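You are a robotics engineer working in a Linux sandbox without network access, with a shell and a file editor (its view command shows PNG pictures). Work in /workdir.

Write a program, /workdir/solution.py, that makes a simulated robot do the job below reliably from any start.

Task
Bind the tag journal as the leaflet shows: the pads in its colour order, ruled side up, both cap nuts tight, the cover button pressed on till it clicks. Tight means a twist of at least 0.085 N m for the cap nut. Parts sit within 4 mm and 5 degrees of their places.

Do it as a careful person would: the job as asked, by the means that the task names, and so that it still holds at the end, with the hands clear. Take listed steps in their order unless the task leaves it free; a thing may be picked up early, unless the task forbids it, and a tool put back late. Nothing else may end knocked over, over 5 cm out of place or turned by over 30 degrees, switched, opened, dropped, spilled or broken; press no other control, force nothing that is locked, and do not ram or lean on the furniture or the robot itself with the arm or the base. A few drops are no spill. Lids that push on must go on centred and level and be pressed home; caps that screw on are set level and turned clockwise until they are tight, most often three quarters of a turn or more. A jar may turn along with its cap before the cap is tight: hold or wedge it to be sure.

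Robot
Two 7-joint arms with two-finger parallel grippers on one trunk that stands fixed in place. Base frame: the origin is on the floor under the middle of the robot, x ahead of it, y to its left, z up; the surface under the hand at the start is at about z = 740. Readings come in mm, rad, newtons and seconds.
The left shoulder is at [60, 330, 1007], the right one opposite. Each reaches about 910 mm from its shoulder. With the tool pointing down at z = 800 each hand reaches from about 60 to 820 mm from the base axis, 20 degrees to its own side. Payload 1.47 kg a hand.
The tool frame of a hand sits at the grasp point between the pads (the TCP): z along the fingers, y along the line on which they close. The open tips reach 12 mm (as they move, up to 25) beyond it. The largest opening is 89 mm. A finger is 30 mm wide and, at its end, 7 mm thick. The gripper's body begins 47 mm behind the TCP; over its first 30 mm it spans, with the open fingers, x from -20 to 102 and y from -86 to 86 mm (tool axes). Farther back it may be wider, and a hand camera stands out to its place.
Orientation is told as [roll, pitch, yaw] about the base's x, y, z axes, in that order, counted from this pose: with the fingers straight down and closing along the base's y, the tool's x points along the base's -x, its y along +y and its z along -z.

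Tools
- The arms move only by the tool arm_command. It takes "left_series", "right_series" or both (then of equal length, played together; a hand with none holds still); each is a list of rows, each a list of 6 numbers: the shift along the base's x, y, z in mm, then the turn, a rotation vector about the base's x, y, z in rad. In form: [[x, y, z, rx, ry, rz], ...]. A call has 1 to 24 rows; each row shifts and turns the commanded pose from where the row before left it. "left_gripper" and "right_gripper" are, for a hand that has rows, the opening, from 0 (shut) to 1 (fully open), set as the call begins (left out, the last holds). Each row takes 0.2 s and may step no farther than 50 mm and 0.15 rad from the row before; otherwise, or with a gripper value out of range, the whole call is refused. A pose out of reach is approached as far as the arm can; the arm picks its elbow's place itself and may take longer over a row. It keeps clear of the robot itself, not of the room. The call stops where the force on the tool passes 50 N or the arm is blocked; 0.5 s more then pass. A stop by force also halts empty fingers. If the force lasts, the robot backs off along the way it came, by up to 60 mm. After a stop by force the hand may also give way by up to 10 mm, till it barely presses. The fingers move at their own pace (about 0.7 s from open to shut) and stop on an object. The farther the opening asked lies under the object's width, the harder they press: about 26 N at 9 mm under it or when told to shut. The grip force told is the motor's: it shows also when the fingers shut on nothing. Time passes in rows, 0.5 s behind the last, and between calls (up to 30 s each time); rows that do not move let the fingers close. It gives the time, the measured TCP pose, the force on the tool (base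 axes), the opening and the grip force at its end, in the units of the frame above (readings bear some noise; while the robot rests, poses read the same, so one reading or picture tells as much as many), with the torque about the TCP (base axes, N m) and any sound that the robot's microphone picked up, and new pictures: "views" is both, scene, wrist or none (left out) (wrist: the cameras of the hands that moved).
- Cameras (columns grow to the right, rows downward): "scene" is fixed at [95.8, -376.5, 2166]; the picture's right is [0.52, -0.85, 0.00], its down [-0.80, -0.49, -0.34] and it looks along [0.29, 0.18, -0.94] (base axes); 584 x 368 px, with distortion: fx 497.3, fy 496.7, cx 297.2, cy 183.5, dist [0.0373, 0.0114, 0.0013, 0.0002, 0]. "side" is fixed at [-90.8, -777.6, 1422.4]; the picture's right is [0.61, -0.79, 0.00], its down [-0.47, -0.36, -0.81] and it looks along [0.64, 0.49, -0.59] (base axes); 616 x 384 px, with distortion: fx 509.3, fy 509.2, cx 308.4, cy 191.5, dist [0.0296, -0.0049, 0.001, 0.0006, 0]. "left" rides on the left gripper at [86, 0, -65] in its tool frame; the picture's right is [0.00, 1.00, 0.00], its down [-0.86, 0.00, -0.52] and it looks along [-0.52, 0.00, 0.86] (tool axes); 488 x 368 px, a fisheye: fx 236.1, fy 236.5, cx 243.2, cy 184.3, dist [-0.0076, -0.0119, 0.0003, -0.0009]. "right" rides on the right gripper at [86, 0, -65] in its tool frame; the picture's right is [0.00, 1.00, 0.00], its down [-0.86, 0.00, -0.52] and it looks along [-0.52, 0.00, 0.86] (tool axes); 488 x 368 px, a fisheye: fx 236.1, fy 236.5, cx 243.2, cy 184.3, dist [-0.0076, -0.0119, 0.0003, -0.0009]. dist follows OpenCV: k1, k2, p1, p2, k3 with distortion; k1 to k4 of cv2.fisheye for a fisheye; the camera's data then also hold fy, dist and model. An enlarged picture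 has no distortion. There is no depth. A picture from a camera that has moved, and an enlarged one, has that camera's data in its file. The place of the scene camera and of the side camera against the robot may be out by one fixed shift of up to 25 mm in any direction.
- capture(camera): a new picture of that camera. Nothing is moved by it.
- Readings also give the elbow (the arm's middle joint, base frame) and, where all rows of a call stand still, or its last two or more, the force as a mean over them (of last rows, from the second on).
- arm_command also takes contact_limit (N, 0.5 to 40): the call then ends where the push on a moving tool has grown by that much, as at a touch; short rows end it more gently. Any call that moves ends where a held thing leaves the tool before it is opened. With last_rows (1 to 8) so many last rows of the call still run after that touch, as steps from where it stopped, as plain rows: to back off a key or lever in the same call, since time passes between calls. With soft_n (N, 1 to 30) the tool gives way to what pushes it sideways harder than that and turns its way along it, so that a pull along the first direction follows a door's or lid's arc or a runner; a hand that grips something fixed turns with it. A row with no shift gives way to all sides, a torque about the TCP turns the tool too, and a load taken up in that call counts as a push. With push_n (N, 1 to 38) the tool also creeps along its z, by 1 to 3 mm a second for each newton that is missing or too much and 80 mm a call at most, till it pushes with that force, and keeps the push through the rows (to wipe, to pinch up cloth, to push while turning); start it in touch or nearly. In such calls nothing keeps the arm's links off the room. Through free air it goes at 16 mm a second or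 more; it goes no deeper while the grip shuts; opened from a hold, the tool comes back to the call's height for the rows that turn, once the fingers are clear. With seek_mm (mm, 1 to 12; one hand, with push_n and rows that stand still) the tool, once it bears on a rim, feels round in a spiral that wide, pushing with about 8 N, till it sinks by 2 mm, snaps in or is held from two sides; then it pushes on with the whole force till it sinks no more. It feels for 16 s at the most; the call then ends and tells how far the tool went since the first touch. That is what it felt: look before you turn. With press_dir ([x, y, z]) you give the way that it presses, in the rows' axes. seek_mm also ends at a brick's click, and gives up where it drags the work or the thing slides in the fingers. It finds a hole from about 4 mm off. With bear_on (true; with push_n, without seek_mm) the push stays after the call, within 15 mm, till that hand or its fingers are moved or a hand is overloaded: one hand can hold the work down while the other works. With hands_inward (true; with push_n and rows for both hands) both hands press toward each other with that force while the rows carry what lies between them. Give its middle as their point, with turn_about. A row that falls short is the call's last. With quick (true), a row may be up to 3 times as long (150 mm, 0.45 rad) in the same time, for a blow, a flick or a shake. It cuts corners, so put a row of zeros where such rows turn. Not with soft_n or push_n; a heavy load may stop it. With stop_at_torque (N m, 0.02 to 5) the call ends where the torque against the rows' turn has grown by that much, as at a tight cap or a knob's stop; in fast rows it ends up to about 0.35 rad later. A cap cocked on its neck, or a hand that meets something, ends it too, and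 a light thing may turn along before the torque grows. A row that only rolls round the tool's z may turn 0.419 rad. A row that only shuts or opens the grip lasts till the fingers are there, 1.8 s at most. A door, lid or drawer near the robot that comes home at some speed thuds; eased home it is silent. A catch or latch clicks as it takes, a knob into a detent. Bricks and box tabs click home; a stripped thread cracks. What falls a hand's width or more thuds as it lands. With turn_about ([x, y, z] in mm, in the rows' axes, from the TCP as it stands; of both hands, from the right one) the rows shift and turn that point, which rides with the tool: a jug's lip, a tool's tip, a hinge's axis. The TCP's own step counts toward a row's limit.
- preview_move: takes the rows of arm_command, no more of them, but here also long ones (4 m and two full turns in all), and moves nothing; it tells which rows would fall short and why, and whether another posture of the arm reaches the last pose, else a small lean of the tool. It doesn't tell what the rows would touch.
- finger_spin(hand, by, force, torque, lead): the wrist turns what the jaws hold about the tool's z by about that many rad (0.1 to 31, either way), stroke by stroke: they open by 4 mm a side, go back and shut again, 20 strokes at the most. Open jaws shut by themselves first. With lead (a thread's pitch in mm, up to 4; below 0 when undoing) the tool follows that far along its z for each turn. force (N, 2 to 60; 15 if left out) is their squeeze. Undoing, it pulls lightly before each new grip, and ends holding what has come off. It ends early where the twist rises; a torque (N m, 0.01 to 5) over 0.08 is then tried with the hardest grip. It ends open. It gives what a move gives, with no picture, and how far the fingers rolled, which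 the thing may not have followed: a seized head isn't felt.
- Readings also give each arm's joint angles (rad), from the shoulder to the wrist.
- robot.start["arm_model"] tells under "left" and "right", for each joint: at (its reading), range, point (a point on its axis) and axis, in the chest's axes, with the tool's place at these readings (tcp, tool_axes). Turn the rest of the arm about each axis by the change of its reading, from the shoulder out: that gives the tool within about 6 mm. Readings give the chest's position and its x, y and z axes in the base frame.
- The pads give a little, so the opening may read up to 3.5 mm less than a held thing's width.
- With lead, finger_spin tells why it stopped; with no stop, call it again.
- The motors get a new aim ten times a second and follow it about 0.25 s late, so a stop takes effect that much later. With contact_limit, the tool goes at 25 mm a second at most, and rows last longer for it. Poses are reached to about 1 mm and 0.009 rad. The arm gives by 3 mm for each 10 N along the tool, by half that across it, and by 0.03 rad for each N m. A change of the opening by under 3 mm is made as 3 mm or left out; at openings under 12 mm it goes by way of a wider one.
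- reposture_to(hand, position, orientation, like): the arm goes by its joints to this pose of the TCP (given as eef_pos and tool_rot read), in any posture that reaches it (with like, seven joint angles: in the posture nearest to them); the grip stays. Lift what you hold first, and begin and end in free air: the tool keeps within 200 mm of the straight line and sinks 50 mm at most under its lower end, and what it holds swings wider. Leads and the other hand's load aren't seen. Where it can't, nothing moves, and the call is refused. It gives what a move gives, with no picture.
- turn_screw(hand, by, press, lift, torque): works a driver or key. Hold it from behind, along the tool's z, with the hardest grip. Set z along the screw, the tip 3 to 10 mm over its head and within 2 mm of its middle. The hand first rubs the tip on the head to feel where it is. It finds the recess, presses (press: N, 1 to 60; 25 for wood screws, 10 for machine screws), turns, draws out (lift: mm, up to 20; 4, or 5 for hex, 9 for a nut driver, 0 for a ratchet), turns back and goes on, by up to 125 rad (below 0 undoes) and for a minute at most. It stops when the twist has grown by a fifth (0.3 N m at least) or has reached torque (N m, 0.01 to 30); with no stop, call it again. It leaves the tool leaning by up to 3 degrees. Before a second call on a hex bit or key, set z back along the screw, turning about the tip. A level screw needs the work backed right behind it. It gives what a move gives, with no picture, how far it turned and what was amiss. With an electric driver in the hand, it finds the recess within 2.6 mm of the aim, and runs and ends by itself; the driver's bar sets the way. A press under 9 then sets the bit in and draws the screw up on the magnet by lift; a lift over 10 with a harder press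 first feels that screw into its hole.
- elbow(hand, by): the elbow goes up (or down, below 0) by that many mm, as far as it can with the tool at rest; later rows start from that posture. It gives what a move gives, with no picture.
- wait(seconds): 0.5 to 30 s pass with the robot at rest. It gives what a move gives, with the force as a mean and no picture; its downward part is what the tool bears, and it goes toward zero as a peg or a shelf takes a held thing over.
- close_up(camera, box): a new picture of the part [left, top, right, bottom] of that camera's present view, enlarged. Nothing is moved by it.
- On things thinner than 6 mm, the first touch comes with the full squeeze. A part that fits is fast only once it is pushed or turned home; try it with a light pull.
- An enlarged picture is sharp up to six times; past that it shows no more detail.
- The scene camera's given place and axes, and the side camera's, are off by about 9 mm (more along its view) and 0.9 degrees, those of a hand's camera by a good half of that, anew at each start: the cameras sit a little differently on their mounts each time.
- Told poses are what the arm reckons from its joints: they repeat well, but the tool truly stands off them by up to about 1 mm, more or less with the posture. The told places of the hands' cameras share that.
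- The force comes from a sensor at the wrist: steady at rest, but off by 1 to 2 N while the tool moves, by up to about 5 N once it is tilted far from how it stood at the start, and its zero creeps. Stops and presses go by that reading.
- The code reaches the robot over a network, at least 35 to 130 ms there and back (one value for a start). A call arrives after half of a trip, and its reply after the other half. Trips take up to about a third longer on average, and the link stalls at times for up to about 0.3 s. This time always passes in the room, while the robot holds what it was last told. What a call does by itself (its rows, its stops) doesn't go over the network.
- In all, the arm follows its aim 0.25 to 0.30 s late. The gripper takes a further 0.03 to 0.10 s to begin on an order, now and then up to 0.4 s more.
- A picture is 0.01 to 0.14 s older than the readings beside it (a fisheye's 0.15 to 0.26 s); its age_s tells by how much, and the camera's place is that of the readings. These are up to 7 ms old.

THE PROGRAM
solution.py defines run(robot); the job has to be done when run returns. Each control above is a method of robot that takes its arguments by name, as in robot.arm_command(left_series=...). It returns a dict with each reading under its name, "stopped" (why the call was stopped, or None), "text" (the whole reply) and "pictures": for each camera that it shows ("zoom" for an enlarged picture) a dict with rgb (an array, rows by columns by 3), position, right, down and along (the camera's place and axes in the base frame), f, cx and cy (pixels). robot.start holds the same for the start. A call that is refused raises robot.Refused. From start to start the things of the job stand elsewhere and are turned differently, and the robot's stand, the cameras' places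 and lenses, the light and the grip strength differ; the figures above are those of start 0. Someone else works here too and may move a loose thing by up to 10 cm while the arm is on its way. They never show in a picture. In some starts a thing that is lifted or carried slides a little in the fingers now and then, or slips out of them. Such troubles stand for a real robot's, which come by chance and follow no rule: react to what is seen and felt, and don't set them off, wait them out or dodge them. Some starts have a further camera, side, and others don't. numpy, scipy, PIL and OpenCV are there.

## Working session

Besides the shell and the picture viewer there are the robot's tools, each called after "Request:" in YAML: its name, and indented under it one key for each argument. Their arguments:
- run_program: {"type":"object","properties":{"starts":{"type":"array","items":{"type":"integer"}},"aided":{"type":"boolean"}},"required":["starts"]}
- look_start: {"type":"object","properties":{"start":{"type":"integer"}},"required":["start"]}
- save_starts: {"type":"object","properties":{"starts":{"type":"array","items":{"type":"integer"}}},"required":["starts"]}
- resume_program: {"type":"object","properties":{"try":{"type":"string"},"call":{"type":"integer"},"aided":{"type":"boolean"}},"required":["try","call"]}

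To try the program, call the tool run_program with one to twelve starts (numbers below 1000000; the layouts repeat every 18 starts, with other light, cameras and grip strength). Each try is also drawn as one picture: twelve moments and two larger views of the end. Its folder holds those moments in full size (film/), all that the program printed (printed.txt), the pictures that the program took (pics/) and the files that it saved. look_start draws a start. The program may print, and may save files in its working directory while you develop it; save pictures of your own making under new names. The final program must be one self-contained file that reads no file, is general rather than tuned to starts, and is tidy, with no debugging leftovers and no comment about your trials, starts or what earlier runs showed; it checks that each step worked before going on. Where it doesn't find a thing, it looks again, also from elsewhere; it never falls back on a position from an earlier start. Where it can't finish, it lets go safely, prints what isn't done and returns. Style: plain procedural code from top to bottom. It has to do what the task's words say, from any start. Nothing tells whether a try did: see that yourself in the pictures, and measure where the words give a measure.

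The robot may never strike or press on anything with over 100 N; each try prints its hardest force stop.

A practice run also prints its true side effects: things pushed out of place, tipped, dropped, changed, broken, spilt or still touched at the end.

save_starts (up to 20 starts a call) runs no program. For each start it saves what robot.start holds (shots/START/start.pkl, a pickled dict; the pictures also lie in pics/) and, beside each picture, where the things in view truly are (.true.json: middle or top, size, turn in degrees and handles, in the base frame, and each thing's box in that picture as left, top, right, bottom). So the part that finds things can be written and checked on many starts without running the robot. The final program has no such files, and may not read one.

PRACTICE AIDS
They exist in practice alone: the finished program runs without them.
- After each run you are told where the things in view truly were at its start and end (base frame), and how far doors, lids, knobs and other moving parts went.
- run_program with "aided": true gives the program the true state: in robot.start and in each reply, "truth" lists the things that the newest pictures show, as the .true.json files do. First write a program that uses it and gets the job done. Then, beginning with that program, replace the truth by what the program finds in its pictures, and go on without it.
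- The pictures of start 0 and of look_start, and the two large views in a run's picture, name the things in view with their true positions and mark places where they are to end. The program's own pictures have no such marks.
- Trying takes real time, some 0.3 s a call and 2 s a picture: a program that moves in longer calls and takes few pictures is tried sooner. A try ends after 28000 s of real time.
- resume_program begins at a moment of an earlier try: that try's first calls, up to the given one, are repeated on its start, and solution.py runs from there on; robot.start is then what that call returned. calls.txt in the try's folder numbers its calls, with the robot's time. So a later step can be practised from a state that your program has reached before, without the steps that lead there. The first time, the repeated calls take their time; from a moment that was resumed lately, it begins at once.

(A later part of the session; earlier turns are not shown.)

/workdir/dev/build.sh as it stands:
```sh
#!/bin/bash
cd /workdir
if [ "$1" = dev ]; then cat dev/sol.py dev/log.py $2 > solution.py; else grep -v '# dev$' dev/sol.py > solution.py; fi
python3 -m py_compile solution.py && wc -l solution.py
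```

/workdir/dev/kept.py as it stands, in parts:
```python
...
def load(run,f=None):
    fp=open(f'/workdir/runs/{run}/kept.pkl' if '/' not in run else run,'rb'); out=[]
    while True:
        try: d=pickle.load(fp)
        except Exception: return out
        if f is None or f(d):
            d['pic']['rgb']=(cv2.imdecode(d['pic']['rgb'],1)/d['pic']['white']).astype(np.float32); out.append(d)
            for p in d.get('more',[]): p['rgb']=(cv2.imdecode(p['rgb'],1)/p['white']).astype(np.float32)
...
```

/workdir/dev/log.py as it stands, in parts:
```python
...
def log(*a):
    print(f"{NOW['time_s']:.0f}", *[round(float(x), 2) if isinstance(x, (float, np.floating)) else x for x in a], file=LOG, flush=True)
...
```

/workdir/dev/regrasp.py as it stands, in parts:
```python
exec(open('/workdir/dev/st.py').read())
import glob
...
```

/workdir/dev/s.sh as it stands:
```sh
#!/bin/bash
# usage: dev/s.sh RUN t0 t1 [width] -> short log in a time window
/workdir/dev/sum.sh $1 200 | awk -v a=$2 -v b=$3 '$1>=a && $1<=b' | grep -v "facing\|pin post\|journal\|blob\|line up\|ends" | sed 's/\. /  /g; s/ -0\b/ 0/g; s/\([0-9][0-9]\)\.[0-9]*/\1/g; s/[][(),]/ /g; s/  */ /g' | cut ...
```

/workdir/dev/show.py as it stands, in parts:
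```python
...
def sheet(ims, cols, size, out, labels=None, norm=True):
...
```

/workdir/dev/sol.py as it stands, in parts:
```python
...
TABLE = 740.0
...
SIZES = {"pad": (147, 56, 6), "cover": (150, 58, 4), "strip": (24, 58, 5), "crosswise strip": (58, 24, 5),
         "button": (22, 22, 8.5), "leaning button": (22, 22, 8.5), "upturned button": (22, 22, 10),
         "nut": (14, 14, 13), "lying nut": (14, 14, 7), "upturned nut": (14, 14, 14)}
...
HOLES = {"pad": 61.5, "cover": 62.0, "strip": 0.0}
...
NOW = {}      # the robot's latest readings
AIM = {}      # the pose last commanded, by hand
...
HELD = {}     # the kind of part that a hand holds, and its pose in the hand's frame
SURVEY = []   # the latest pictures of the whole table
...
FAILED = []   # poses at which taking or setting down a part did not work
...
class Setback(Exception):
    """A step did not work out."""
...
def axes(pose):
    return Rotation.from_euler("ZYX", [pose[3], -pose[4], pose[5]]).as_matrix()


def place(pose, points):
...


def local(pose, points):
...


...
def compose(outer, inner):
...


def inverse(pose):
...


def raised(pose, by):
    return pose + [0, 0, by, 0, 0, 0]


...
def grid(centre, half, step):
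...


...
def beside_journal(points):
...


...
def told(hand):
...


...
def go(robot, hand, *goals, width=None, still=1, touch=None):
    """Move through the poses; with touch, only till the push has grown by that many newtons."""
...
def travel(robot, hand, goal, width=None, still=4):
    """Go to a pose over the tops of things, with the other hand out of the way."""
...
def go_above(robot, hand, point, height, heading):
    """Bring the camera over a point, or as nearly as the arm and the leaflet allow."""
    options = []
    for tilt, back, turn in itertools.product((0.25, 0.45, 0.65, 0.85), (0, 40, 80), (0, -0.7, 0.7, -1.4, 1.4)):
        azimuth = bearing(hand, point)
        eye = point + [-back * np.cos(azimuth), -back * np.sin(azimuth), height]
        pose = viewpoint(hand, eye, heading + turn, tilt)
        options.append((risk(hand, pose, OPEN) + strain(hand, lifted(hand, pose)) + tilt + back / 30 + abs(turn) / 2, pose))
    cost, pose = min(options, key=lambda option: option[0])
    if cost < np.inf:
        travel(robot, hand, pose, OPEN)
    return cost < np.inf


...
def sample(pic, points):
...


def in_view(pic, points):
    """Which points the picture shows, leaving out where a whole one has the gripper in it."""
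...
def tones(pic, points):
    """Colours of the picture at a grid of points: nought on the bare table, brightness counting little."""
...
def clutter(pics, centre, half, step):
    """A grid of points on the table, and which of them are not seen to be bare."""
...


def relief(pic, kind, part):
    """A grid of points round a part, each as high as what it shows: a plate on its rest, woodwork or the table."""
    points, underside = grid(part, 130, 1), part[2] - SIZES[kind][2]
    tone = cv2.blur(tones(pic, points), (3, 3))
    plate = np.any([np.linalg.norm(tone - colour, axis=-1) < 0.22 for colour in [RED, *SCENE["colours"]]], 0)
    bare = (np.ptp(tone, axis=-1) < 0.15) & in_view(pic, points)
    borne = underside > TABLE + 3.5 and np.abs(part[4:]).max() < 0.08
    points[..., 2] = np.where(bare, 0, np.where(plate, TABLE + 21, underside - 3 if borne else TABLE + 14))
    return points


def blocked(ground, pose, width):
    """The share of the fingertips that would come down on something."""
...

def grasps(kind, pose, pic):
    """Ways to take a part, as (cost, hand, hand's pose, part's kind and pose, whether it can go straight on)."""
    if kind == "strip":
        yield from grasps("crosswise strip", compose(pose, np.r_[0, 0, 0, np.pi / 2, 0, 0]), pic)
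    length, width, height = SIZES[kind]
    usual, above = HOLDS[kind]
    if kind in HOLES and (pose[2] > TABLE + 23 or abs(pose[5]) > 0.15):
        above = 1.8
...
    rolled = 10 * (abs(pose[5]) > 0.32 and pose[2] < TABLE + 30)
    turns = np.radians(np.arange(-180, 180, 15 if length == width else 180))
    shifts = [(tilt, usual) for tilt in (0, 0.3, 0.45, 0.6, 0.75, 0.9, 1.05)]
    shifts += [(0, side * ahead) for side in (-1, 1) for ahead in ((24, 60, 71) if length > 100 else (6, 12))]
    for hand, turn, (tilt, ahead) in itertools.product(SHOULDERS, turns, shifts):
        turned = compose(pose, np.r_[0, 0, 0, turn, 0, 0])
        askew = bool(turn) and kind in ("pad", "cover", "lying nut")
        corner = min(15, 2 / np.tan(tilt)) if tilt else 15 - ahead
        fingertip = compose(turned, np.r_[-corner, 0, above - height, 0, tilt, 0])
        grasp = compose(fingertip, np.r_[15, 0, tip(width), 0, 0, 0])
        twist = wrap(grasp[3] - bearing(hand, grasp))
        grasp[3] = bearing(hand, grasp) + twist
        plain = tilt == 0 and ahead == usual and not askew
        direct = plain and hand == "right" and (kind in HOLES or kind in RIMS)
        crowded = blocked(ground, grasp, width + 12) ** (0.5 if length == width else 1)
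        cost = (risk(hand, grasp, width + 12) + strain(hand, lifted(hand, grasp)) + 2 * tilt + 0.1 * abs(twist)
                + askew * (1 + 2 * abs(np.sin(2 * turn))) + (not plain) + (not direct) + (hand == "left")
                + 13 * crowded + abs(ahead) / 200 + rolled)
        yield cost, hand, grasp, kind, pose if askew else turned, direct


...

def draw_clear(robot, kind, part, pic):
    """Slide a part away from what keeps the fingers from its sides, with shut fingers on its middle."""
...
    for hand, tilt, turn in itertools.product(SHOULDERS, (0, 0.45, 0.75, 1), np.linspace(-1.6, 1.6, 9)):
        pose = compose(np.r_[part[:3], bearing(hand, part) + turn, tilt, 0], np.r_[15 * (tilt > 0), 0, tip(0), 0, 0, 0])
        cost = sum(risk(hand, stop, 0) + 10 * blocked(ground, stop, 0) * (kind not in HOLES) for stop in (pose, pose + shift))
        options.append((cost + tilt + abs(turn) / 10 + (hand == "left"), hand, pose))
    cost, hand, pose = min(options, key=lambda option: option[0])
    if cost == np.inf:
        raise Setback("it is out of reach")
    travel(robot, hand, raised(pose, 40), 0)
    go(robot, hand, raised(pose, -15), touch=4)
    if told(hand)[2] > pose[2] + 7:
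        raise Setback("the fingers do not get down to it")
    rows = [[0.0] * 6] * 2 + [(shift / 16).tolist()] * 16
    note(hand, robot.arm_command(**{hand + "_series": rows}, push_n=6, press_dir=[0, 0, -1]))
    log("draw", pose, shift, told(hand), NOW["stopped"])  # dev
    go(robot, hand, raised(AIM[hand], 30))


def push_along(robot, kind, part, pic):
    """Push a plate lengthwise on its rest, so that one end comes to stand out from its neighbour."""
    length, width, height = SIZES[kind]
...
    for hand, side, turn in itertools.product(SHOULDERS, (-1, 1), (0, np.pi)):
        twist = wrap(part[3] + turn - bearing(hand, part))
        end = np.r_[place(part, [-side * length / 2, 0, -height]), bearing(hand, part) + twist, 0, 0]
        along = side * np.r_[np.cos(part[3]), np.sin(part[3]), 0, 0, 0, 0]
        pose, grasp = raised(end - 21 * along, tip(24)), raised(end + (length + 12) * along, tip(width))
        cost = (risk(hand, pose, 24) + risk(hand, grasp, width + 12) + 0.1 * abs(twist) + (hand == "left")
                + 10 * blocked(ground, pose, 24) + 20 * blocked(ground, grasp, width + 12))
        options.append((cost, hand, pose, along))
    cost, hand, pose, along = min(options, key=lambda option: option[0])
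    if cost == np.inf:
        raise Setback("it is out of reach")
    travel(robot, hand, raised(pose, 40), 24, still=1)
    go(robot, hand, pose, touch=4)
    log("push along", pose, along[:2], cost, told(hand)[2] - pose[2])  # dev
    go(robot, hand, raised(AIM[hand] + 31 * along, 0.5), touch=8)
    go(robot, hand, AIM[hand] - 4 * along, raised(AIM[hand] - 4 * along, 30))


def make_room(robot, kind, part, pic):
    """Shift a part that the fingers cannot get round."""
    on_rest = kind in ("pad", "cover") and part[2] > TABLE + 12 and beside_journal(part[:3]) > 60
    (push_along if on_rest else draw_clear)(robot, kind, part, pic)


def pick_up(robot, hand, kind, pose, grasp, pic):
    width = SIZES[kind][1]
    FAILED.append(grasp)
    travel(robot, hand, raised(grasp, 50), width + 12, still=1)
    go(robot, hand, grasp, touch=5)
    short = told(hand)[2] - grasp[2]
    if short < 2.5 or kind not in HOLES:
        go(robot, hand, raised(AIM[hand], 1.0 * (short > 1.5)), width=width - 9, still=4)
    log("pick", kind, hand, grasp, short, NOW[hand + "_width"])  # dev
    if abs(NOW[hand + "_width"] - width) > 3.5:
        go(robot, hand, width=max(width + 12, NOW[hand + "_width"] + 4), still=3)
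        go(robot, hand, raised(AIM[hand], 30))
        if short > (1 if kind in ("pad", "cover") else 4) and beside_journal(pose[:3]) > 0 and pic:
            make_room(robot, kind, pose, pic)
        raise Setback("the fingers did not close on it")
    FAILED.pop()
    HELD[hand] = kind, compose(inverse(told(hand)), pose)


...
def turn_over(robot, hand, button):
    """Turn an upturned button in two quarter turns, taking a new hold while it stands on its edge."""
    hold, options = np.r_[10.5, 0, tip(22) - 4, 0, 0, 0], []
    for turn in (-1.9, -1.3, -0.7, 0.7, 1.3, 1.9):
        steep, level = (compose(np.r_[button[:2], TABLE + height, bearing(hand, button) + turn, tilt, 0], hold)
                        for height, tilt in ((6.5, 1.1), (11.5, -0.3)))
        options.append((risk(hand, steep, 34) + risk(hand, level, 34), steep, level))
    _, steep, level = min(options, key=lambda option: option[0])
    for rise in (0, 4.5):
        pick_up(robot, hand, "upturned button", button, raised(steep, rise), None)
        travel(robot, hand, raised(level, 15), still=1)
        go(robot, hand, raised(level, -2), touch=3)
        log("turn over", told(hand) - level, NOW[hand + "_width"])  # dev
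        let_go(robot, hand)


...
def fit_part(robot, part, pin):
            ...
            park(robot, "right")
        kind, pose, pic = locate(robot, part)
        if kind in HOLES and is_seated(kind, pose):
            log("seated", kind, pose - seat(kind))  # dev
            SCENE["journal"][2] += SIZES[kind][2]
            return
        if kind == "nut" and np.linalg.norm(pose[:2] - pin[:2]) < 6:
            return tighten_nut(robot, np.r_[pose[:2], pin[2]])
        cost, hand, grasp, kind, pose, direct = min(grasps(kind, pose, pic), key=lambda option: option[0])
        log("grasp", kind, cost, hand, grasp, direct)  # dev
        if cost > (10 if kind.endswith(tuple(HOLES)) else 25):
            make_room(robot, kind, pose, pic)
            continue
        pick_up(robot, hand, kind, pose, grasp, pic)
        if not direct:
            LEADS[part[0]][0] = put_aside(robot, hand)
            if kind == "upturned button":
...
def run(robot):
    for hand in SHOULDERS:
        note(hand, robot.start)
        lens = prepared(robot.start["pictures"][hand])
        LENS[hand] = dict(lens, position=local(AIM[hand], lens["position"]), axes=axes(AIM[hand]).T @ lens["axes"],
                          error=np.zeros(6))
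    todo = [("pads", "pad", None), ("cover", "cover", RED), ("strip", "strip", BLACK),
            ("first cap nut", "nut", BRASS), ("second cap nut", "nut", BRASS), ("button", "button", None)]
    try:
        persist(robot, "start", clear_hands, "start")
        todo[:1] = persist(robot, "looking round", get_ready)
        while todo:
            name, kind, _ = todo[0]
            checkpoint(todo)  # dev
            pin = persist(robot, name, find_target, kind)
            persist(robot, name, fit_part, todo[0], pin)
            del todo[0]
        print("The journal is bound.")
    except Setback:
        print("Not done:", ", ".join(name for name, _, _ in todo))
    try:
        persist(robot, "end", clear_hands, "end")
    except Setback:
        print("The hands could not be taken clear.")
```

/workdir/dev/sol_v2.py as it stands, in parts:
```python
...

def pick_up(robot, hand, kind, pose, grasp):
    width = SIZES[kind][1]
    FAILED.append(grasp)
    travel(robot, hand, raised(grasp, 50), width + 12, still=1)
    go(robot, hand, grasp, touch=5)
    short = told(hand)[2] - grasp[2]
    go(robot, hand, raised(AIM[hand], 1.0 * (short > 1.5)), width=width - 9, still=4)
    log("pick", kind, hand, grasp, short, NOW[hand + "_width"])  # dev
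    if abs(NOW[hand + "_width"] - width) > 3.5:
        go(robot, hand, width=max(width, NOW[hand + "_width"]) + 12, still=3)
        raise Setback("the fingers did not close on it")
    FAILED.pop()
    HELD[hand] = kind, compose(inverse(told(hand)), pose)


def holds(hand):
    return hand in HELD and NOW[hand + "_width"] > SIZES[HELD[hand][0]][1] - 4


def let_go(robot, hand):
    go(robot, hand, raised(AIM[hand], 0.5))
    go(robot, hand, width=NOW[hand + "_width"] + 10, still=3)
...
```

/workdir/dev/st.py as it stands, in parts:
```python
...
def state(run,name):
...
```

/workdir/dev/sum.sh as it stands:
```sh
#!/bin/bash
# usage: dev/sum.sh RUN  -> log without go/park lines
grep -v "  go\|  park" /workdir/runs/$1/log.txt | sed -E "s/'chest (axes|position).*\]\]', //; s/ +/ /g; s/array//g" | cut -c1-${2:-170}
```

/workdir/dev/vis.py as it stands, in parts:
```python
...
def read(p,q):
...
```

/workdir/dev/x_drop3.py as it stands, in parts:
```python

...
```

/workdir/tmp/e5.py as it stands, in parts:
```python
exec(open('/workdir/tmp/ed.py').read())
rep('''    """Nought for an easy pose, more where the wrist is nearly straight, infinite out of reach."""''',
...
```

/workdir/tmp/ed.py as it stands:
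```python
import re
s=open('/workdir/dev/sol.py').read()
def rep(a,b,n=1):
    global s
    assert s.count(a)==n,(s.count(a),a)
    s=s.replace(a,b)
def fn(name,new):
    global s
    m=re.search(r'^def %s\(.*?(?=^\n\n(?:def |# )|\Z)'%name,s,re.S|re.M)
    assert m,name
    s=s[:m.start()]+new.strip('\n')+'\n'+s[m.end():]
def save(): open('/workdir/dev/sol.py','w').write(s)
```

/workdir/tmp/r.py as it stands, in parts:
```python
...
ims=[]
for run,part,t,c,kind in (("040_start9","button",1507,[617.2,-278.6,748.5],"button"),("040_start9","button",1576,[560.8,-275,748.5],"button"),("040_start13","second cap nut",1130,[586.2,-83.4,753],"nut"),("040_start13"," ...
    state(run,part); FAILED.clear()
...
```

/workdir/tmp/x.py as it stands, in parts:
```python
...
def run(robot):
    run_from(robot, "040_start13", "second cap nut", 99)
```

```bash
cd /workdir; cat > tmp/e6.py <<'E'
exec(open('/workdir/tmp/ed.py').read())
rep('grid(part, 130, 1), part[2]','grid(part, 160, 1), part[2]')
fn('way_out','''
def way_out(kind, pose, ground):
    """The shift that takes a part to the freest place near by, with room for the fingers."""
    length, width, _ = SIZES[kind]
    points = ground[::2, ::2]
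    x, y, _ = np.moveaxis(local(np.r_[pose[:4], 0, 0], points), -1, 0)
    busy = (points[..., 2] > 0) & clutter(SURVEY, pose, 160, 2)[1]
    weight = busy * ((np.abs(x) > length / 2 + 4) | (np.abs(y) > width / 2 + 4)) + 3 * (beside_journal(points) < 20)
    x, y, weight = x[weight > 0], y[weight > 0], weight[weight > 0]
    options = []
    for distance, angle in itertools.product((18, 30, 45, 60, 80), np.radians(np.arange(0, 360, 22.5))):
        dx, dy = distance * np.cos(angle), distance * np.sin(angle)
        covered = [(np.abs(x - k * dx) < length / 2) & (np.abs(y - k * dy) < width / 2) for k in np.linspace(0.2, 1, 5)]
        if kind in HOLES:
            cost = np.any(covered, 0) + covered[-1] * 1.0 + 3 * ((np.abs(x - dx) < 26) & (np.abs(y - dy) < width / 2 + 22))
        else:
            cost = 10 * np.any(covered, 0) + 3 * (np.hypot(x - dx, y - dy) < width / 2 + 19)
        shift = np.r_[axes([0, 0, 0, pose[3], 0, 0]) @ [dx, dy, 0], 0, 0, 0]
        options.append((weight @ cost + distance + max(0, pose[0] - 700) * shift[0] / 20, shift))
    return min(options, key=lambda option: option[0])[1]
''')
rep('''    options, shift, ground = [], np.r_[way_out(kind, part, pic), 0, 0, 0], relief(pic, kind, part)
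''','''    options, shift = [], way_out(kind, part, ground)
''')
rep('def draw_clear(robot, kind, part, pic):','def draw_clear(robot, kind, part, ground):')
rep('def push_along(robot, kind, part, pic):','def push_along(robot, kind, part, ground):')
rep('''    ground, options = relief(pic, kind, part), []
''','''    options = []
''')
rep('def make_room(robot, kind, part, pic):','def make_room(robot, kind, part, ground):')
rep('(robot, kind, part, pic)\n','(robot, kind, part, ground)\n')
rep('def grasps(kind, pose, pic):','def grasps(kind, pose, ground):')
rep('np.pi / 2, 0, 0]), pic)','np.pi / 2, 0, 0]), ground)')
rep('''    ground = relief(pic, kind, pose)
''','')
rep('''        cost, hand, grasp, kind, pose, direct = min(grasps(kind, pose, pic), key''','''        ground = relief(pic, kind, pose)
        cost, hand, grasp, kind, pose, direct = min(grasps(kind, pose, ground), key''')
rep('''            make_room(robot, kind, pose, pic)
            continue
        pick_up(robot, hand, kind, pose, grasp, pic)
''','''            make_room(robot, kind, pose, ground)
            continue
        if not pick_up(robot, hand, kind, pose, grasp):
            if beside_journal(pose[:3]) > 0:
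                make_room(robot, kind, pose, ground)
            raise Setback("something is in the fingers' way")
''')
fn('pick_up','''
def pick_up(robot, hand, kind, pose, grasp):
    """Close the fingers on a part. Gives False where they are stopped on their way down to it."""
    width = SIZES[kind][1]
    FAILED.append(grasp)
    travel(robot, hand, raised(grasp, 50), width + 12, still=1)
    go(robot, hand, grasp, touch=5)
    short = told(hand)[2] - grasp[2]
    if short < 2.5 or kind not in HOLES:
        go(robot, hand, raised(AIM[hand], 1.0 * (short > 1.5)), width=width - 9, still=4)
    log("pick", kind, hand, grasp, short, NOW[hand + "_width"])  # dev
    if abs(NOW[hand + "_width"] - width) > 3.5:
        go(robot, hand, width=max(width + 12, NOW[hand + "_width"] + 4), still=3)
        go(robot, hand, raised(AIM[hand], 30))
        if short > (1 if kind in ("pad", "cover") else 4):
            return False
        raise Setback("the fingers did not close on it")
    FAILED.pop()
    HELD[hand] = kind, compose(inverse(told(hand)), pose)
    return True
''')
rep('''        pick_up(robot, hand, "upturned button", button, raised(steep, rise), None)
''','''        if not pick_up(robot, hand, "upturned button", button, raised(steep, rise)):
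            raise Setback("it could not be turned over")
''')
save()
E
python3 tmp/e6.py; python3 - <<'E'
exec(open('/workdir/dev/st.py').read())
for run,part,t,c,kind in (("040_start9","button",1507,[617.2,-278.6,748.5],"button"),("040_start9","button",1576,[560.8,-275,748.5],"button"),("040_start13","second cap nut",1130,[586.2,-83.4,753],"nut")):
    state(run,part); d=load(run,lambda d:d['tag']=='wide' and abs(d['t']-t)<1.5)[0]; c=np.array(c+[0,0,0.])
    print(run,c,way_out(kind,c,relief(d['pic'],kind,c)))
import glob
for f in sorted(glob.glob('/workdir/runs/0[34]*_start*/log.txt')):
    L=open(f).read().split('\n'); run=f.split('/')[-2]; m=None; part=None
    for l in L:
        if ' inspect ' in l: part=l.split('inspect ')[1].split(' [')[0]
        if ' measure ' in l: m=l
        if ' draw ' in l and m.split()[1:3][1] in HOLES and int(run[:3])>=33:
            try:
                t=float(m.split()[0]); kind=m.split()[2]; c=np.array([float(x) for x in m[m.index('[')+1:m.index(']')].split()])
                state(run,part); d=load(run,lambda d:d['tag']=='wide' and t-6<d['t']<=t+1)[-1]
                print(run,t,kind,c[:4],'old',l.split('[')[2].split(']')[0],'new',way_out(kind,c,relief(d['pic'],kind,c))[:2])
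            except Exception as e: print(run,repr(e))
E
dev/s.sh 044_start13 1124 1290
```

```text
040_start9 [ 617.2 -278.6  748.5    0.     0.     0. ] [-18.   0.   0.   0.   0.   0.]
040_start9 [ 560.8 -275.   748.5    0.     0.     0. ] [-80.   0.   0.   0.   0.   0.]
040_start13 [586.2 -83.4 753.    0.    0.    0. ] [16.63  6.89  0.    0.    0.    0.  ]
033_start30 250.0 pad [ 447.63 -112.55  754.2    -0.13] old -63.59 -48.54   0.   new [-63.42 -48.76]
033_start30 266.0 pad [ 447.27 -115.12  753.68   -0.13] old -63.22 -49.02   0.   new [-63.42 -48.76]
033_start30 282.0 pad [ 447.44 -115.07  753.57   -0.13] old -63.18 -49.07   0.   new [-63.42 -48.76]
033_start30 298.0 pad [ 446.95 -114.89  753.39   -0.13] old -63.28 -48.94   0.   new [-63.42 -48.76]
033_start30 314.0 pad [ 447.12 -114.8   753.4    -0.13] old -63.41 -48.78   0.   new [-63.42 -48.76]
033_start30 330.0 pad [ 447.23 -114.87  753.18   -0.13] old -63.37 -48.83   0.   new [-63.42 -48.76]
033_start30 346.0 pad [ 447.12 -114.76  753.26   -0.13] old -63.37 -48.83   0.   new [-63.42 -48.76]
033_start30 362.0 pad [ 447.05 -114.84  753.16   -0.13] old -63.36 -48.84   0.   new [-63.42 -48.76]
033_start30 382.0 pad [ 447.55 -114.83  753.14   -0.13] old -63.47 -48.7    0.   new [-63.42 -48.76]
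033_start30 398.0 pad [ 447.59 -114.79  753.11   -0.13] old -63.49 -48.67   0.   new [-63.42 -48.76]
033_start30 414.0 pad [ 446.86 -114.18  753.01   -0.13] old -63.49 -48.67   0.   new [-63.42 -48.76]
033_start30 430.0 pad [ 447.11 -114.31  752.98   -0.13] old -63.63 -48.49   0.   new [-63.42 -48.76]
033_start30 446.0 pad [ 447.35 -114.36  752.94   -0.13] old -63.64 -48.47   0.   new [-63.42 -48.76]
033_start30 462.0 pad [ 448.19 -114.4   752.75   -0.13] old -63.67 -48.44   0.   new [-63.42 -48.76]
033_start30 478.0 pad [ 448.22 -114.43  752.86   -0.14] old -63.69 -48.42   0.   new [-63.91 -48.12]
033_start30 494.0 pad [ 448.29 -114.42  752.54   -0.14] old -63.67 -48.43   0.   new [-63.91 -48.12]
033_start30 515.0 pad [ 448.77 -114.39  752.52   -0.14] old -63.68 -48.43   0.   new [-63.91 -48.12]
033_start30 531.0 pad [ 448.89 -114.41  752.41   -0.14] old -63.7 -48.4   0.  new [-63.91 -48.12]
033_start30 547.0 pad [ 449.04 -114.31  752.49   -0.13] old -63.64 -48.47   0.   new [-63.42 -48.76]
033_start30 563.0 pad [ 449.81 -114.45  752.48   -0.13] old -63.65 -48.47   0.   new [-63.42 -48.76]
033_start30 580.0 pad [ 449.68 -114.62  752.4    -0.13] old -63.62 -48.51   0.   new [-63.42 -48.76]
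033_start30 595.0 pad [ 449.78 -114.59  752.36   -0.13] old -63.62 -48.51   0.   new [-63.42 -48.76]
033_start30 611.0 pad [ 450.37 -114.26  752.44   -0.13] old -63.65 -48.47   0.   new [-63.42 -48.76]
033_start30 627.0 pad [ 450.76 -114.11  752.23   -0.13] old -63.66 -48.45   0.   new [-63.42 -48.76]
033_start30 650.0 pad [ 451.02 -114.45  752.39   -0.13] old -63.64 -48.48   0.   new [-63.42 -48.76]
033_start30 666.0 pad [ 451.11 -114.4   752.15   -0.13] old -63.65 -48.47   0.   new [-63.42 -48.76]
033_start30 682.0 pad [ 451.43 -114.26  752.09   -0.14] old -63.7 -48.4   0.  new [-63.91 -48.12]
033_start30 697.0 pad [ 451.49 -113.88  751.78   -0.14] old -63.74 -48.35   0.   new [-63.91 -48.12]
033_start30 715.0 pad [ 430.86 -122.88  745.16   -0.01] old -41.7  -16.93   0.   new [-27.83 -11.2 ]
033_start30 831.0 pad [407.13 -96.8  752.73  -0.22] old  -3.9  -17.57   0.   new [ -3.93 -17.57]
033_start30 847.0 pad [407.98 -97.74 752.57  -0.21] old  -3.78 -17.6    0.   new [ -3.75 -17.6 ]
033_start30 863.0 pad [409.33 -97.11 752.57  -0.2 ] old  -3.66 -17.62   0.   new [ -3.58 -17.64]
033_start30 880.0 pad [410.02 -96.9  752.48  -0.2 ] old  -3.55 -17.65   0.   new [ -3.58 -17.64]
033_start30 896.0 pad [410.59 -96.71 752.36  -0.19] old  -3.46 -17.66   0.   new [ -3.4  -17.68]
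033_start30 912.0 pad [411.16 -96.32 752.58  -0.19] old  -3.38 -17.68   0.   new [ -3.4  -17.68]
033_start30 928.0 pad [411.66 -95.91 752.63  -0.19] old  -3.32 -17.69   0.   new [ -3.4  -17.68]
033_start30 945.0 pad [412.72 -95.82 752.57  -0.18] old  -3.25 -17.7    0.   new [ -3.22 -17.71]
033_start30 968.0 pad [413.97 -95.5  752.52  -0.18] old  -3.19 -17.72   0.   new [ -3.22 -17.71]
033_start30 984.0 pad [414.73 -95.74 752.4   -0.17] old  -3.11 -17.73   0.   new [ -3.05 -17.74]
033_start30 1000.0 pad [415.67 -95.12 752.47  -0.17] old  -3.02 -17.75   0.   new [ -3.05 -17.74]
033_start30 1016.0 pad [416.57 -94.51 752.36  -0.16] old  -2.81 -17.78   0.   new [ -2.87 -17.77]
033_start30 1032.0 pad [417.65 -94.34 752.42  -0.15] old  -2.72 -17.79   0.   new [ -2.69 -17.8 ]
033_start30 1049.0 pad [418.35 -93.91 752.59  -0.15] old  -2.6  -17.81   0.   new [ -2.69 -17.8 ]
033_start30 1065.0 pad [419.55 -93.48 752.51  -0.14] old  -2.54 -17.82   0.   new [ -2.51 -17.82]
033_start30 1080.0 pad [420.26 -93.2  752.67  -0.14] old  -2.44 -17.83   0.   new [ -2.51 -17.82]
033_start30 1103.0 pad [421.12 -92.96 752.38  -0.13] old  -2.41 -17.84   0.   new [ -2.33 -17.85]
033_start30 1119.0 pad [422.86 -93.25 752.83  -0.13] old  -2.28 -17.86   0.   new [ -2.33 -17.85]
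033_start30 1135.0 pad [424.32 -92.83 752.77  -0.12] old  -2.11 -17.88   0.   new [ -2.15 -17.87]
033_start30 1151.0 pad [425.15 -92.79 752.49  -0.11] old  -1.99 -17.89   0.   new [ -1.98 -17.89]
033_start30 1167.0 pad [425.63 -92.62 752.59  -0.1 ] old  -1.86 -17.9    0.   new [ -1.8  -17.91]
033_start30 1182.0 pad [426.68 -92.21 752.57  -0.1 ] old  -1.75 -17.91   0.   new [ -1.8  -17.91]
033_start30 1198.0 pad [426.8  -92.15 752.72  -0.09] old  -1.66 -17.92   0.   new [ -1.62 -17.93]
033_start30 1214.0 pad [427.55 -91.86 752.61  -0.08] old  -1.49 -17.94   0.   new [ -1.44 -17.94]
033_start30 1236.0 pad [427.71 -92.31 752.36  -0.07] old  -1.3  -17.95   0.   new [ -1.26 -17.96]
033_start30 1252.0 pad [ 429.56 -100.68  744.5    -0.07] old  -1.3  -17.95   0.   new [ -1.26 -17.96]
033_start33 207.0 pad [ 485.83 -395.36  758.39   -0.31] old -76.22  24.32   0.   new [-76.19  24.4 ]
033_start34 400.0 pad [ 478.64 -225.37  753.6    -0.1 ] old -79.58   8.18   0.   new [-76.6  -23.08]
033_start34 469.0 pad [423.48 -75.56 752.87   0.12] old -15.67  -8.85   0.   new [-17.87  -2.15]
033_start34 484.0 pad [416.11 -80.59 751.88   0.12] old -17.88  -2.12   0.   new [-17.87  -2.15]
033_start34 501.0 pad [403.71 -81.38 751.93   0.12] old -17.87  -2.14   0.   new [-17.87  -2.15]
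033_start34 518.0 pad [388.97 -83.06 751.69   0.12] old 17.87  2.15  0.   new [17.87  2.15]
036_start0 371.0 pad [ 435.4  -370.81  759.55   -0.01] old -79.99   1.05   0.   new [-60.    0.6]
036_start1 220.0 pad [ 559.16 -302.68  758.05    0.1 ] old -79.57  -8.28   0.   new [-79.6   -7.99]
036_start1 246.0 pad [ 504.06 -301.81  758.4     0.32] old -42.76 -14.01   0.   new [-17.09  -5.66]
036_start1 272.0 pad [ 482.95 -307.63  758.48    0.41] old -16.53  -7.13   0.   new [-16.51  -7.17]
036_start1 296.0 pad [ 477.31 -310.45  758.53    0.43] old -16.36  -7.51   0.   new [16.36  7.5 ]
036_start1 321.0 pad [ 472.06 -313.59  758.81    0.45] old -16.19  -7.87   0.   new [16.21  7.83]
036_start1 346.0 pad [ 466.98 -316.52  758.74    0.47] old -17.94  -1.47   0.   new [16.05  8.15]
036_start1 370.0 pad [ 460.56 -316.96  758.57    0.49] old -17.23   5.21   0.   new [15.88  8.47]
036_start1 396.0 pad [ 454.46 -314.16  758.69    0.5 ] old -8.56 15.84  0.   new [15.8   8.63]
036_start1 424.0 pad [ 449.37 -299.01  758.57    0.49] old -8.42 15.91  0.   new [-8.47 15.88]
036_start1 450.0 pad [ 444.53 -284.16  758.5     0.49] old -8.51 15.86  0.   new [15.88  8.47]
036_start1 477.0 pad [ 437.97 -269.81  758.95    0.48] old -8.37 15.94  0.   new [15.97  8.31]
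036_start5 239.0 pad [ 486.24 -189.74  752.51    0.15] old -38.44 -23.39   0.   new [-38.53 -23.24]
1124 PART second cap nut
1136 inspect second cap nut 780 -327 748 
1140 inspect second cap nut 776 -64 748 718 -112 759 0 0.16 727 -162 815 0 0.04 
1147 inspect second cap nut 598 -551 748 
1151 inspect second cap nut 592 -186 759 583 -161 748 0 0.41 596 -184 748 0 0.39 584 -136 759 0 0.28 
1157 inspect second cap nut 740 -106 759 729 -110 815 0 0.3 608 -113 748 0 0.22 654 -111 815 0 0.16 
1162 inspect second cap nut 584 -105 759 586 -82 748 0 0.72 596 -110 815 0 0.42 
1165 inspect second cap nut 586 -82 748 585 -82 748 0 0.79 582 -159 759 0 0.11 
1167 stance nut 0.0 0.07 585 -83 754 0 0 0 
1167 measure nut 585 -83 752 0 0 0 0.88 
1167 grasp nut 3.55 right 585 -81 773 -1.57 0.45 0 False
1177 pick nut right 585 -81 773 -1.57 0.45 0 0.22 14
1183 aside right 499 -98 769 0.7 0.45 0 4.12
1197 inspect second cap nut 500 -100 748 500 -99 748 0 0.77 599 -192 748 0 0.04 
1200 stance nut 0.0 0.12 499 -98 754 0 0 0 
1200 measure nut 499 -98 752 0 0 0 0.88 
1200 grasp nut 0.0 right 499 -98 769 0.52 0 0 True
1207 pick nut right 499 -98 769 0.52 0 0 0.03 14
1209 SETBACK second cap nut stopped in row 5 right hand : the held thing left the tool
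1218 inspect second cap nut 563 -118 748 549 -99 748 0 0.78 588 -115 815 0 0.33 574 -132 815 0 0.29 
1220 inspect second cap nut 499 -98 748 549 -100 748 0 0.75 
1224 inspect second cap nut 549 -99 748 548 -99 748 0 0.86 
1227 stance lying nut 0.32 0.03 548 -100 749 2.26 0 0 
1227 grasp lying nut 1.23 right 542 -92 768 2.26 0 0 False
1236 pick lying nut right 542 -92 768 2.26 0 0 2.53 13
1247 aside right 447 -110 764 0.7 1.1 0 4.27
1262 inspect second cap nut 460 -120 748 455 -117 748 0 0.82 
1265 stance nut 0.0 0.12 454 -117 755 0 0 0 
1265 measure nut 454 -117 752 0 0 0 0.88 
1265 grasp nut 0.0 right 454 -117 769 0.52 0 0 True
1273 pick nut right 454 -117 769 0.52 0 0 0.13 13
1277 in hand nut 1.7 0.81 -13 0 0.17 0.01 2.07 0.79 2.76 0 0.17 0.01 0.88 
1277 SETBACK second cap nut it does not sit in the fingers as it should
1283 aside right 500 -119 765 0.7 0 0 1.72
```

```bash
cd /workdir; cat > tmp/e7.py <<'E'
exec(open('/workdir/tmp/ed.py').read())
rep('''    busy = (points[..., 2] > 0) & clutter(SURVEY, pose, 160, 2)[1]
    weight = busy * ((np.abs(x) > length / 2 + 4) | (np.abs(y) > width / 2 + 4)) + 3 * (beside_journal(points) < 20)
''','''    outside = (np.abs(x) > length / 2 + 4) | (np.abs(y) > width / 2 + 4)
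    weight = (points[..., 2] > 0) * outside + 3 * (beside_journal(points) < 20)
''')
fn('clutter','''
def clutter(centre, half, step):
    """A grid of points on the table, and which of them the survey does not show to be bare."""
    points = grid([*centre[:2], TABLE], half, step)
    bare = [(np.linalg.norm(tones(pic, points), axis=-1) < 0.2) & in_view(pic, points) for pic in SURVEY]
    return points, ~np.any(bare, 0)
''')
rep('clutter(SURVEY, ','clutter(',2)
save()
E
python3 tmp/e7.py; python3 - <<'E'
exec(open('/workdir/dev/st.py').read())
ims=[]
for run,part,t,c,kind in (("040_start9","button",1507,[617.2,-278.6,748.5,0],"button"),("040_start9","button",1576,[560.8,-275,748.5,0],"button"),("040_start13","second cap nut",1130,[586.2,-83.4,753,0],"nut"),
   ("033_start30",None,250,[447.6,-112.5,754.2,-.13],"pad"),("033_start30",None,715,[430.9,-122.9,745.2,0],"pad"),("033_start30",None,831,[407.1,-96.8,752.7,-.22],"pad"),("033_start34",None,400,[478.6,-225.4,753.6,-.1],"pad"),("036_start5",None,239,[486.2,-189.7,752.5,.15],"pad")):
    state(run,part or 'pad 1'); d=load(run,lambda d:d['tag']=='wide' and t-5<d['t']<t+1.5)[-1]; c=np.array(c+[0,0.])
    g=relief(d['pic'],kind,c); s=way_out(kind,c,g); print(run,c,s[:2])
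    rgb=np.clip(sample(d['pic'],grid(c,160,1))*1.4,0,255).astype(np.uint8); rgb[g[...,2]>0,2]=170
    L,W,_=SIZES[kind]; q=place(c+s,[[-L/2,-W/2,0],[L/2,-W/2,0],[L/2,W/2,0],[-L/2,W/2,0]])
    cv2.polylines(rgb,[(q[:,:2]-c[:2]+160)[:,::-1].astype(np.int32)],True,(0,255,0)); ims.append(rgb)
sheet(ims,4,400,'/workdir/tmp/m.png',norm=False)
E
```

```text
040_start9 [ 617.2 -278.6  748.5    0.     0.     0. ] [-18.   0.]
040_start9 [ 560.8 -275.   748.5    0.     0.     0. ] [-80.   0.]
040_start13 [586.2 -83.4 753.    0.    0.    0. ] [12.73 12.73]
033_start30 [ 447.6  -112.5   754.2    -0.13    0.      0.  ] [-47.57 -36.57]
033_start30 [ 430.9 -122.9  745.2    0.     0.     0. ] [-27.72 -11.48]
033_start30 [407.1  -96.8  752.7   -0.22   0.     0.  ] [ -3.93 -17.57]
033_start34 [ 478.6 -225.4  753.6   -0.1    0.     0. ] [-76.6  -23.08]
036_start5 [ 486.2  -189.7   752.5     0.15    0.      0.  ] [-38.53 -23.24]
```

View /workdir/tmp/m.png

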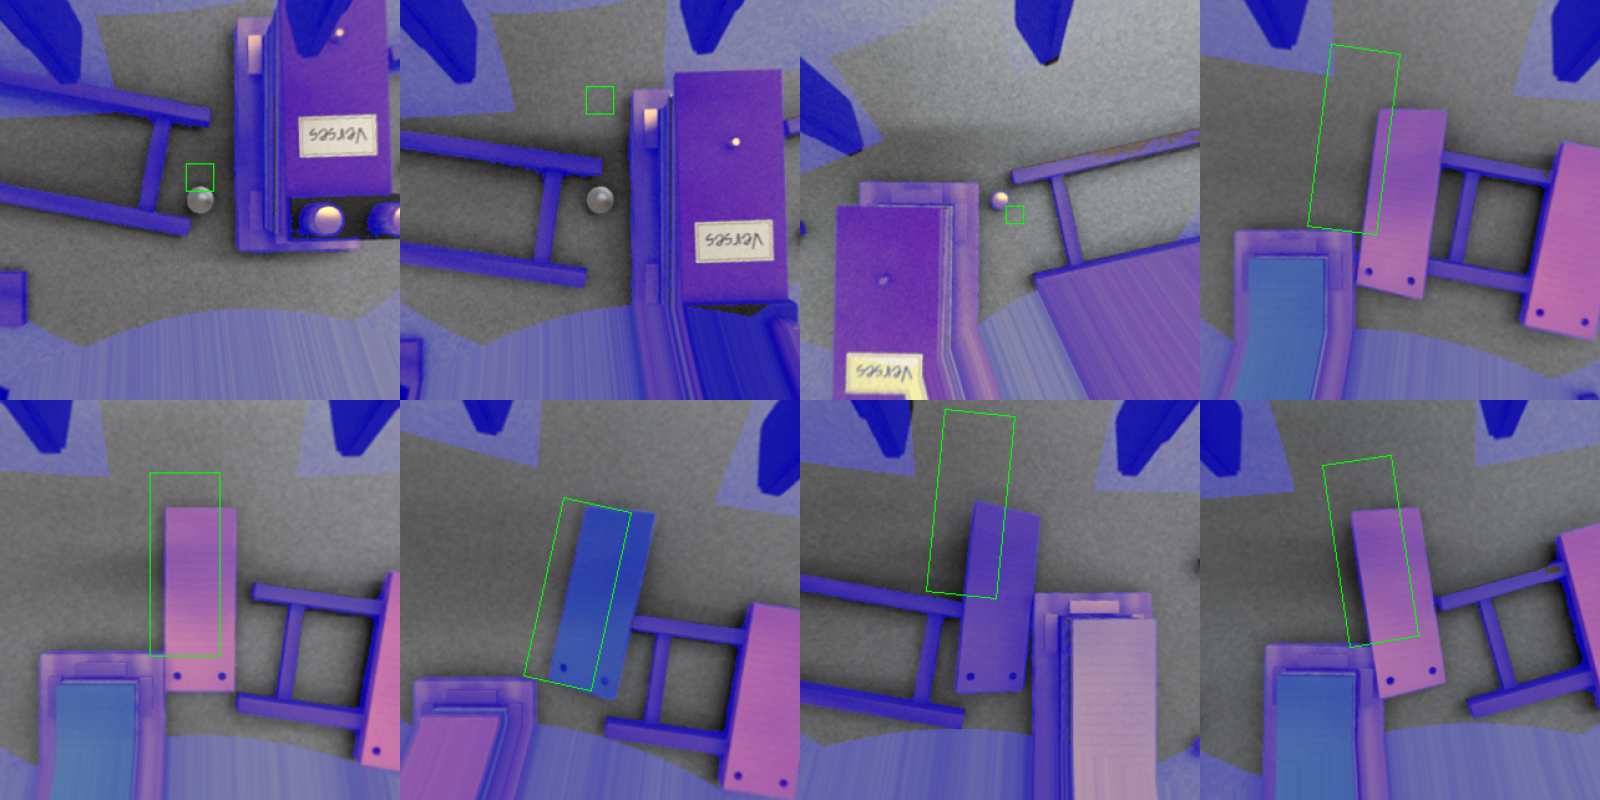

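```bash
cd /workdir; python3 - <<'E'
exec(open('/workdir/tmp/ed.py').read())
rep('''10 * np.any(covered, 0) + 3 * (np.hypot(x - dx, y - dy) < width / 2 + 19)''','''30 * np.any(covered, 0) + (np.hypot(x - dx, y - dy) < width / 2 + 22)''')
save()
E
python3 - <<'E'
exec(open('/workdir/dev/st.py').read())
for run,part,t,c,kind in (("040_start9","button",1507,[617.2,-278.6,748.5,0],"button"),("040_start9","button",1576,[560.8,-275,748.5,0],"button"),("040_start13","second cap nut",1130,[586.2,-83.4,753,0],"nut"),("043_start9","button",1714,[563,-286,748.5,0],"button")):
    state(run,part or 'pad 1'); d=load(run,lambda d:d['tag']=='wide' and t-5<d['t']<t+1.5)[-1]; c=np.array(c+[0,0.])
    g=relief(d['pic'],kind,c); s=way_out(kind,c,g); print(run,c,s[:2])
E
python3 -m pyflakes dev/sol.py 2>&1 | grep -v "'log'\|'keep'\|'checkpoint'" | head; dev/build.sh dev dev/x_drop3.py
```

```text
040_start9 [ 617.2 -278.6  748.5    0.     0.     0. ] [-18.   0.]
040_start9 [ 560.8 -275.   748.5    0.     0.     0. ] [ -6.89 -16.63]
040_start13 [586.2 -83.4 753.    0.    0.    0. ] [27.72 11.48]
043_start9 [ 563.  -286.   748.5    0.     0.     0. ] [ 0. 18.]
python3.13: No module named pyflakes
1296 solution.py
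```

```bash
cd /workdir; python3 - <<'E'
exec(open('/workdir/tmp/ed.py').read())
fn('way_out','''
def way_out(kind, part, ground):
    """The shift that takes a part past everything else to a place near by where the fingers have room."""
    length, width, _ = SIZES[kind]
    level, others = np.r_[part[:2], TABLE, part[3], 0, 0], ground.copy()
    x, y, _ = np.moveaxis(local(level, ground), -1, 0)
    others[(np.abs(x) < length / 2 + 4) & (np.abs(y) < width / 2 + 4), 2] = 0
    busy = (others[..., 2] > 0) | (beside_journal(ground) < 20)
    x, y, options = x[busy][::5], y[busy][::5], []
    for distance, angle in itertools.product((18, 30, 45, 60, 80), np.radians(np.arange(0, 360, 22.5))):
        dx, dy = distance * np.cos(angle), distance * np.sin(angle)
        crossed = np.any([(np.abs(x - k * dx) < length / 2) & (np.abs(y - k * dy) < width / 2)
                          for k in np.linspace(0.2, 1, 5)], 0)
        crowded = min(blocked(others, compose(level, np.r_[dx, dy, 0, turn, 0, 0]), opening)
                      + blocked(others, compose(level, np.r_[dx, dy, 0, turn, 0, 0]), opening + 12)
                      for turn in ([0] if kind in HOLES else np.arange(0, 3, 0.4)) for opening in [width + 12])
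        shift = np.r_[axes(level) @ [dx, dy, 0], 0, 0, 0]
        outward = max(0, part[0] - 700) * shift[0] / 20
        options.append((300 * crossed.sum() / length + 500 * np.sqrt(crowded) + distance + outward, shift))
    return min(options, key=lambda option: option[0])[1]
''')
rep('''        crowded = min(blocked(others, compose(level, np.r_[dx, dy, 0, turn, 0, 0]), opening)
                      + blocked(others, compose(level, np.r_[dx, dy, 0, turn, 0, 0]), opening + 12)
                      for turn in ([0] if kind in HOLES else np.arange(0, 3, 0.4)) for opening in [width + 12])
''','''        crowded = min(blocked(others, compose(level, np.r_[dx, dy, 0, turn, 0, 0]), width + 20)
                      for turn in ([0] if kind in HOLES else np.arange(0, 3, 0.4)))
''')
save()
E
python3 - <<'E'
exec(open('/workdir/dev/st.py').read())
ims=[]
for run,part,t,c,kind in (("040_start9","button",1507,[617.2,-278.6,748.5,0],"button"),("040_start9","button",1576,[560.8,-275,748.5,0],"button"),("040_start13","second cap nut",1130,[586.2,-83.4,753,0],"nut"),
   ("033_start30",None,250,[447.6,-112.5,754.2,-.13],"pad"),("033_start30",None,715,[430.9,-122.9,745.2,0],"pad"),("033_start30",None,831,[407.1,-96.8,752.7,-.22],"pad"),("033_start34",None,400,[478.6,-225.4,753.6,-.1],"pad"),("036_start5",None,239,[486.2,-189.7,752.5,.15],"pad")):
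    state(run,part or 'pad 1'); d=load(run,lambda d:d['tag']=='wide' and t-5<d['t']<t+1.5)[-1]; c=np.array(c+[0,0.])
    g=relief(d['pic'],kind,c); s=way_out(kind,c,g); print(run,c,s[:2])
    rgb=np.clip(sample(d['pic'],grid(c,160,1))*1.4,0,255).astype(np.uint8); rgb[g[...,2]>0,2]=170
    L,W,_=SIZES[kind]; q=place(c+s,[[-L/2,-W/2,0],[L/2,-W/2,0],[L/2,W/2,0],[-L/2,W/2,0]])
    cv2.polylines(rgb,[(q[:,:2]-c[:2]+160)[:,::-1].astype(np.int32)],True,(0,255,0)); ims.append(rgb)
sheet(ims,4,400,'/workdir/tmp/m.png',norm=False)
E
```

```text
040_start9 [ 617.2 -278.6  748.5    0.     0.     0. ] [16.63  6.89]
040_start9 [ 560.8 -275.   748.5    0.     0.     0. ] [-16.63   6.89]
040_start13 [586.2 -83.4 753.    0.    0.    0. ] [27.72 11.48]
033_start30 [ 447.6  -112.5   754.2    -0.13    0.      0.  ] [-77.26 -20.78]
033_start30 [ 430.9 -122.9  745.2    0.     0.     0. ] [18.  0.]
033_start30 [407.1  -96.8  752.7   -0.22   0.     0.  ] [-17.73  -3.09]
033_start34 [ 478.6 -225.4  753.6   -0.1    0.     0. ] [-79.6    7.99]
036_start5 [ 486.2  -189.7   752.5     0.15    0.      0.  ] [-17.8   -2.69]
```

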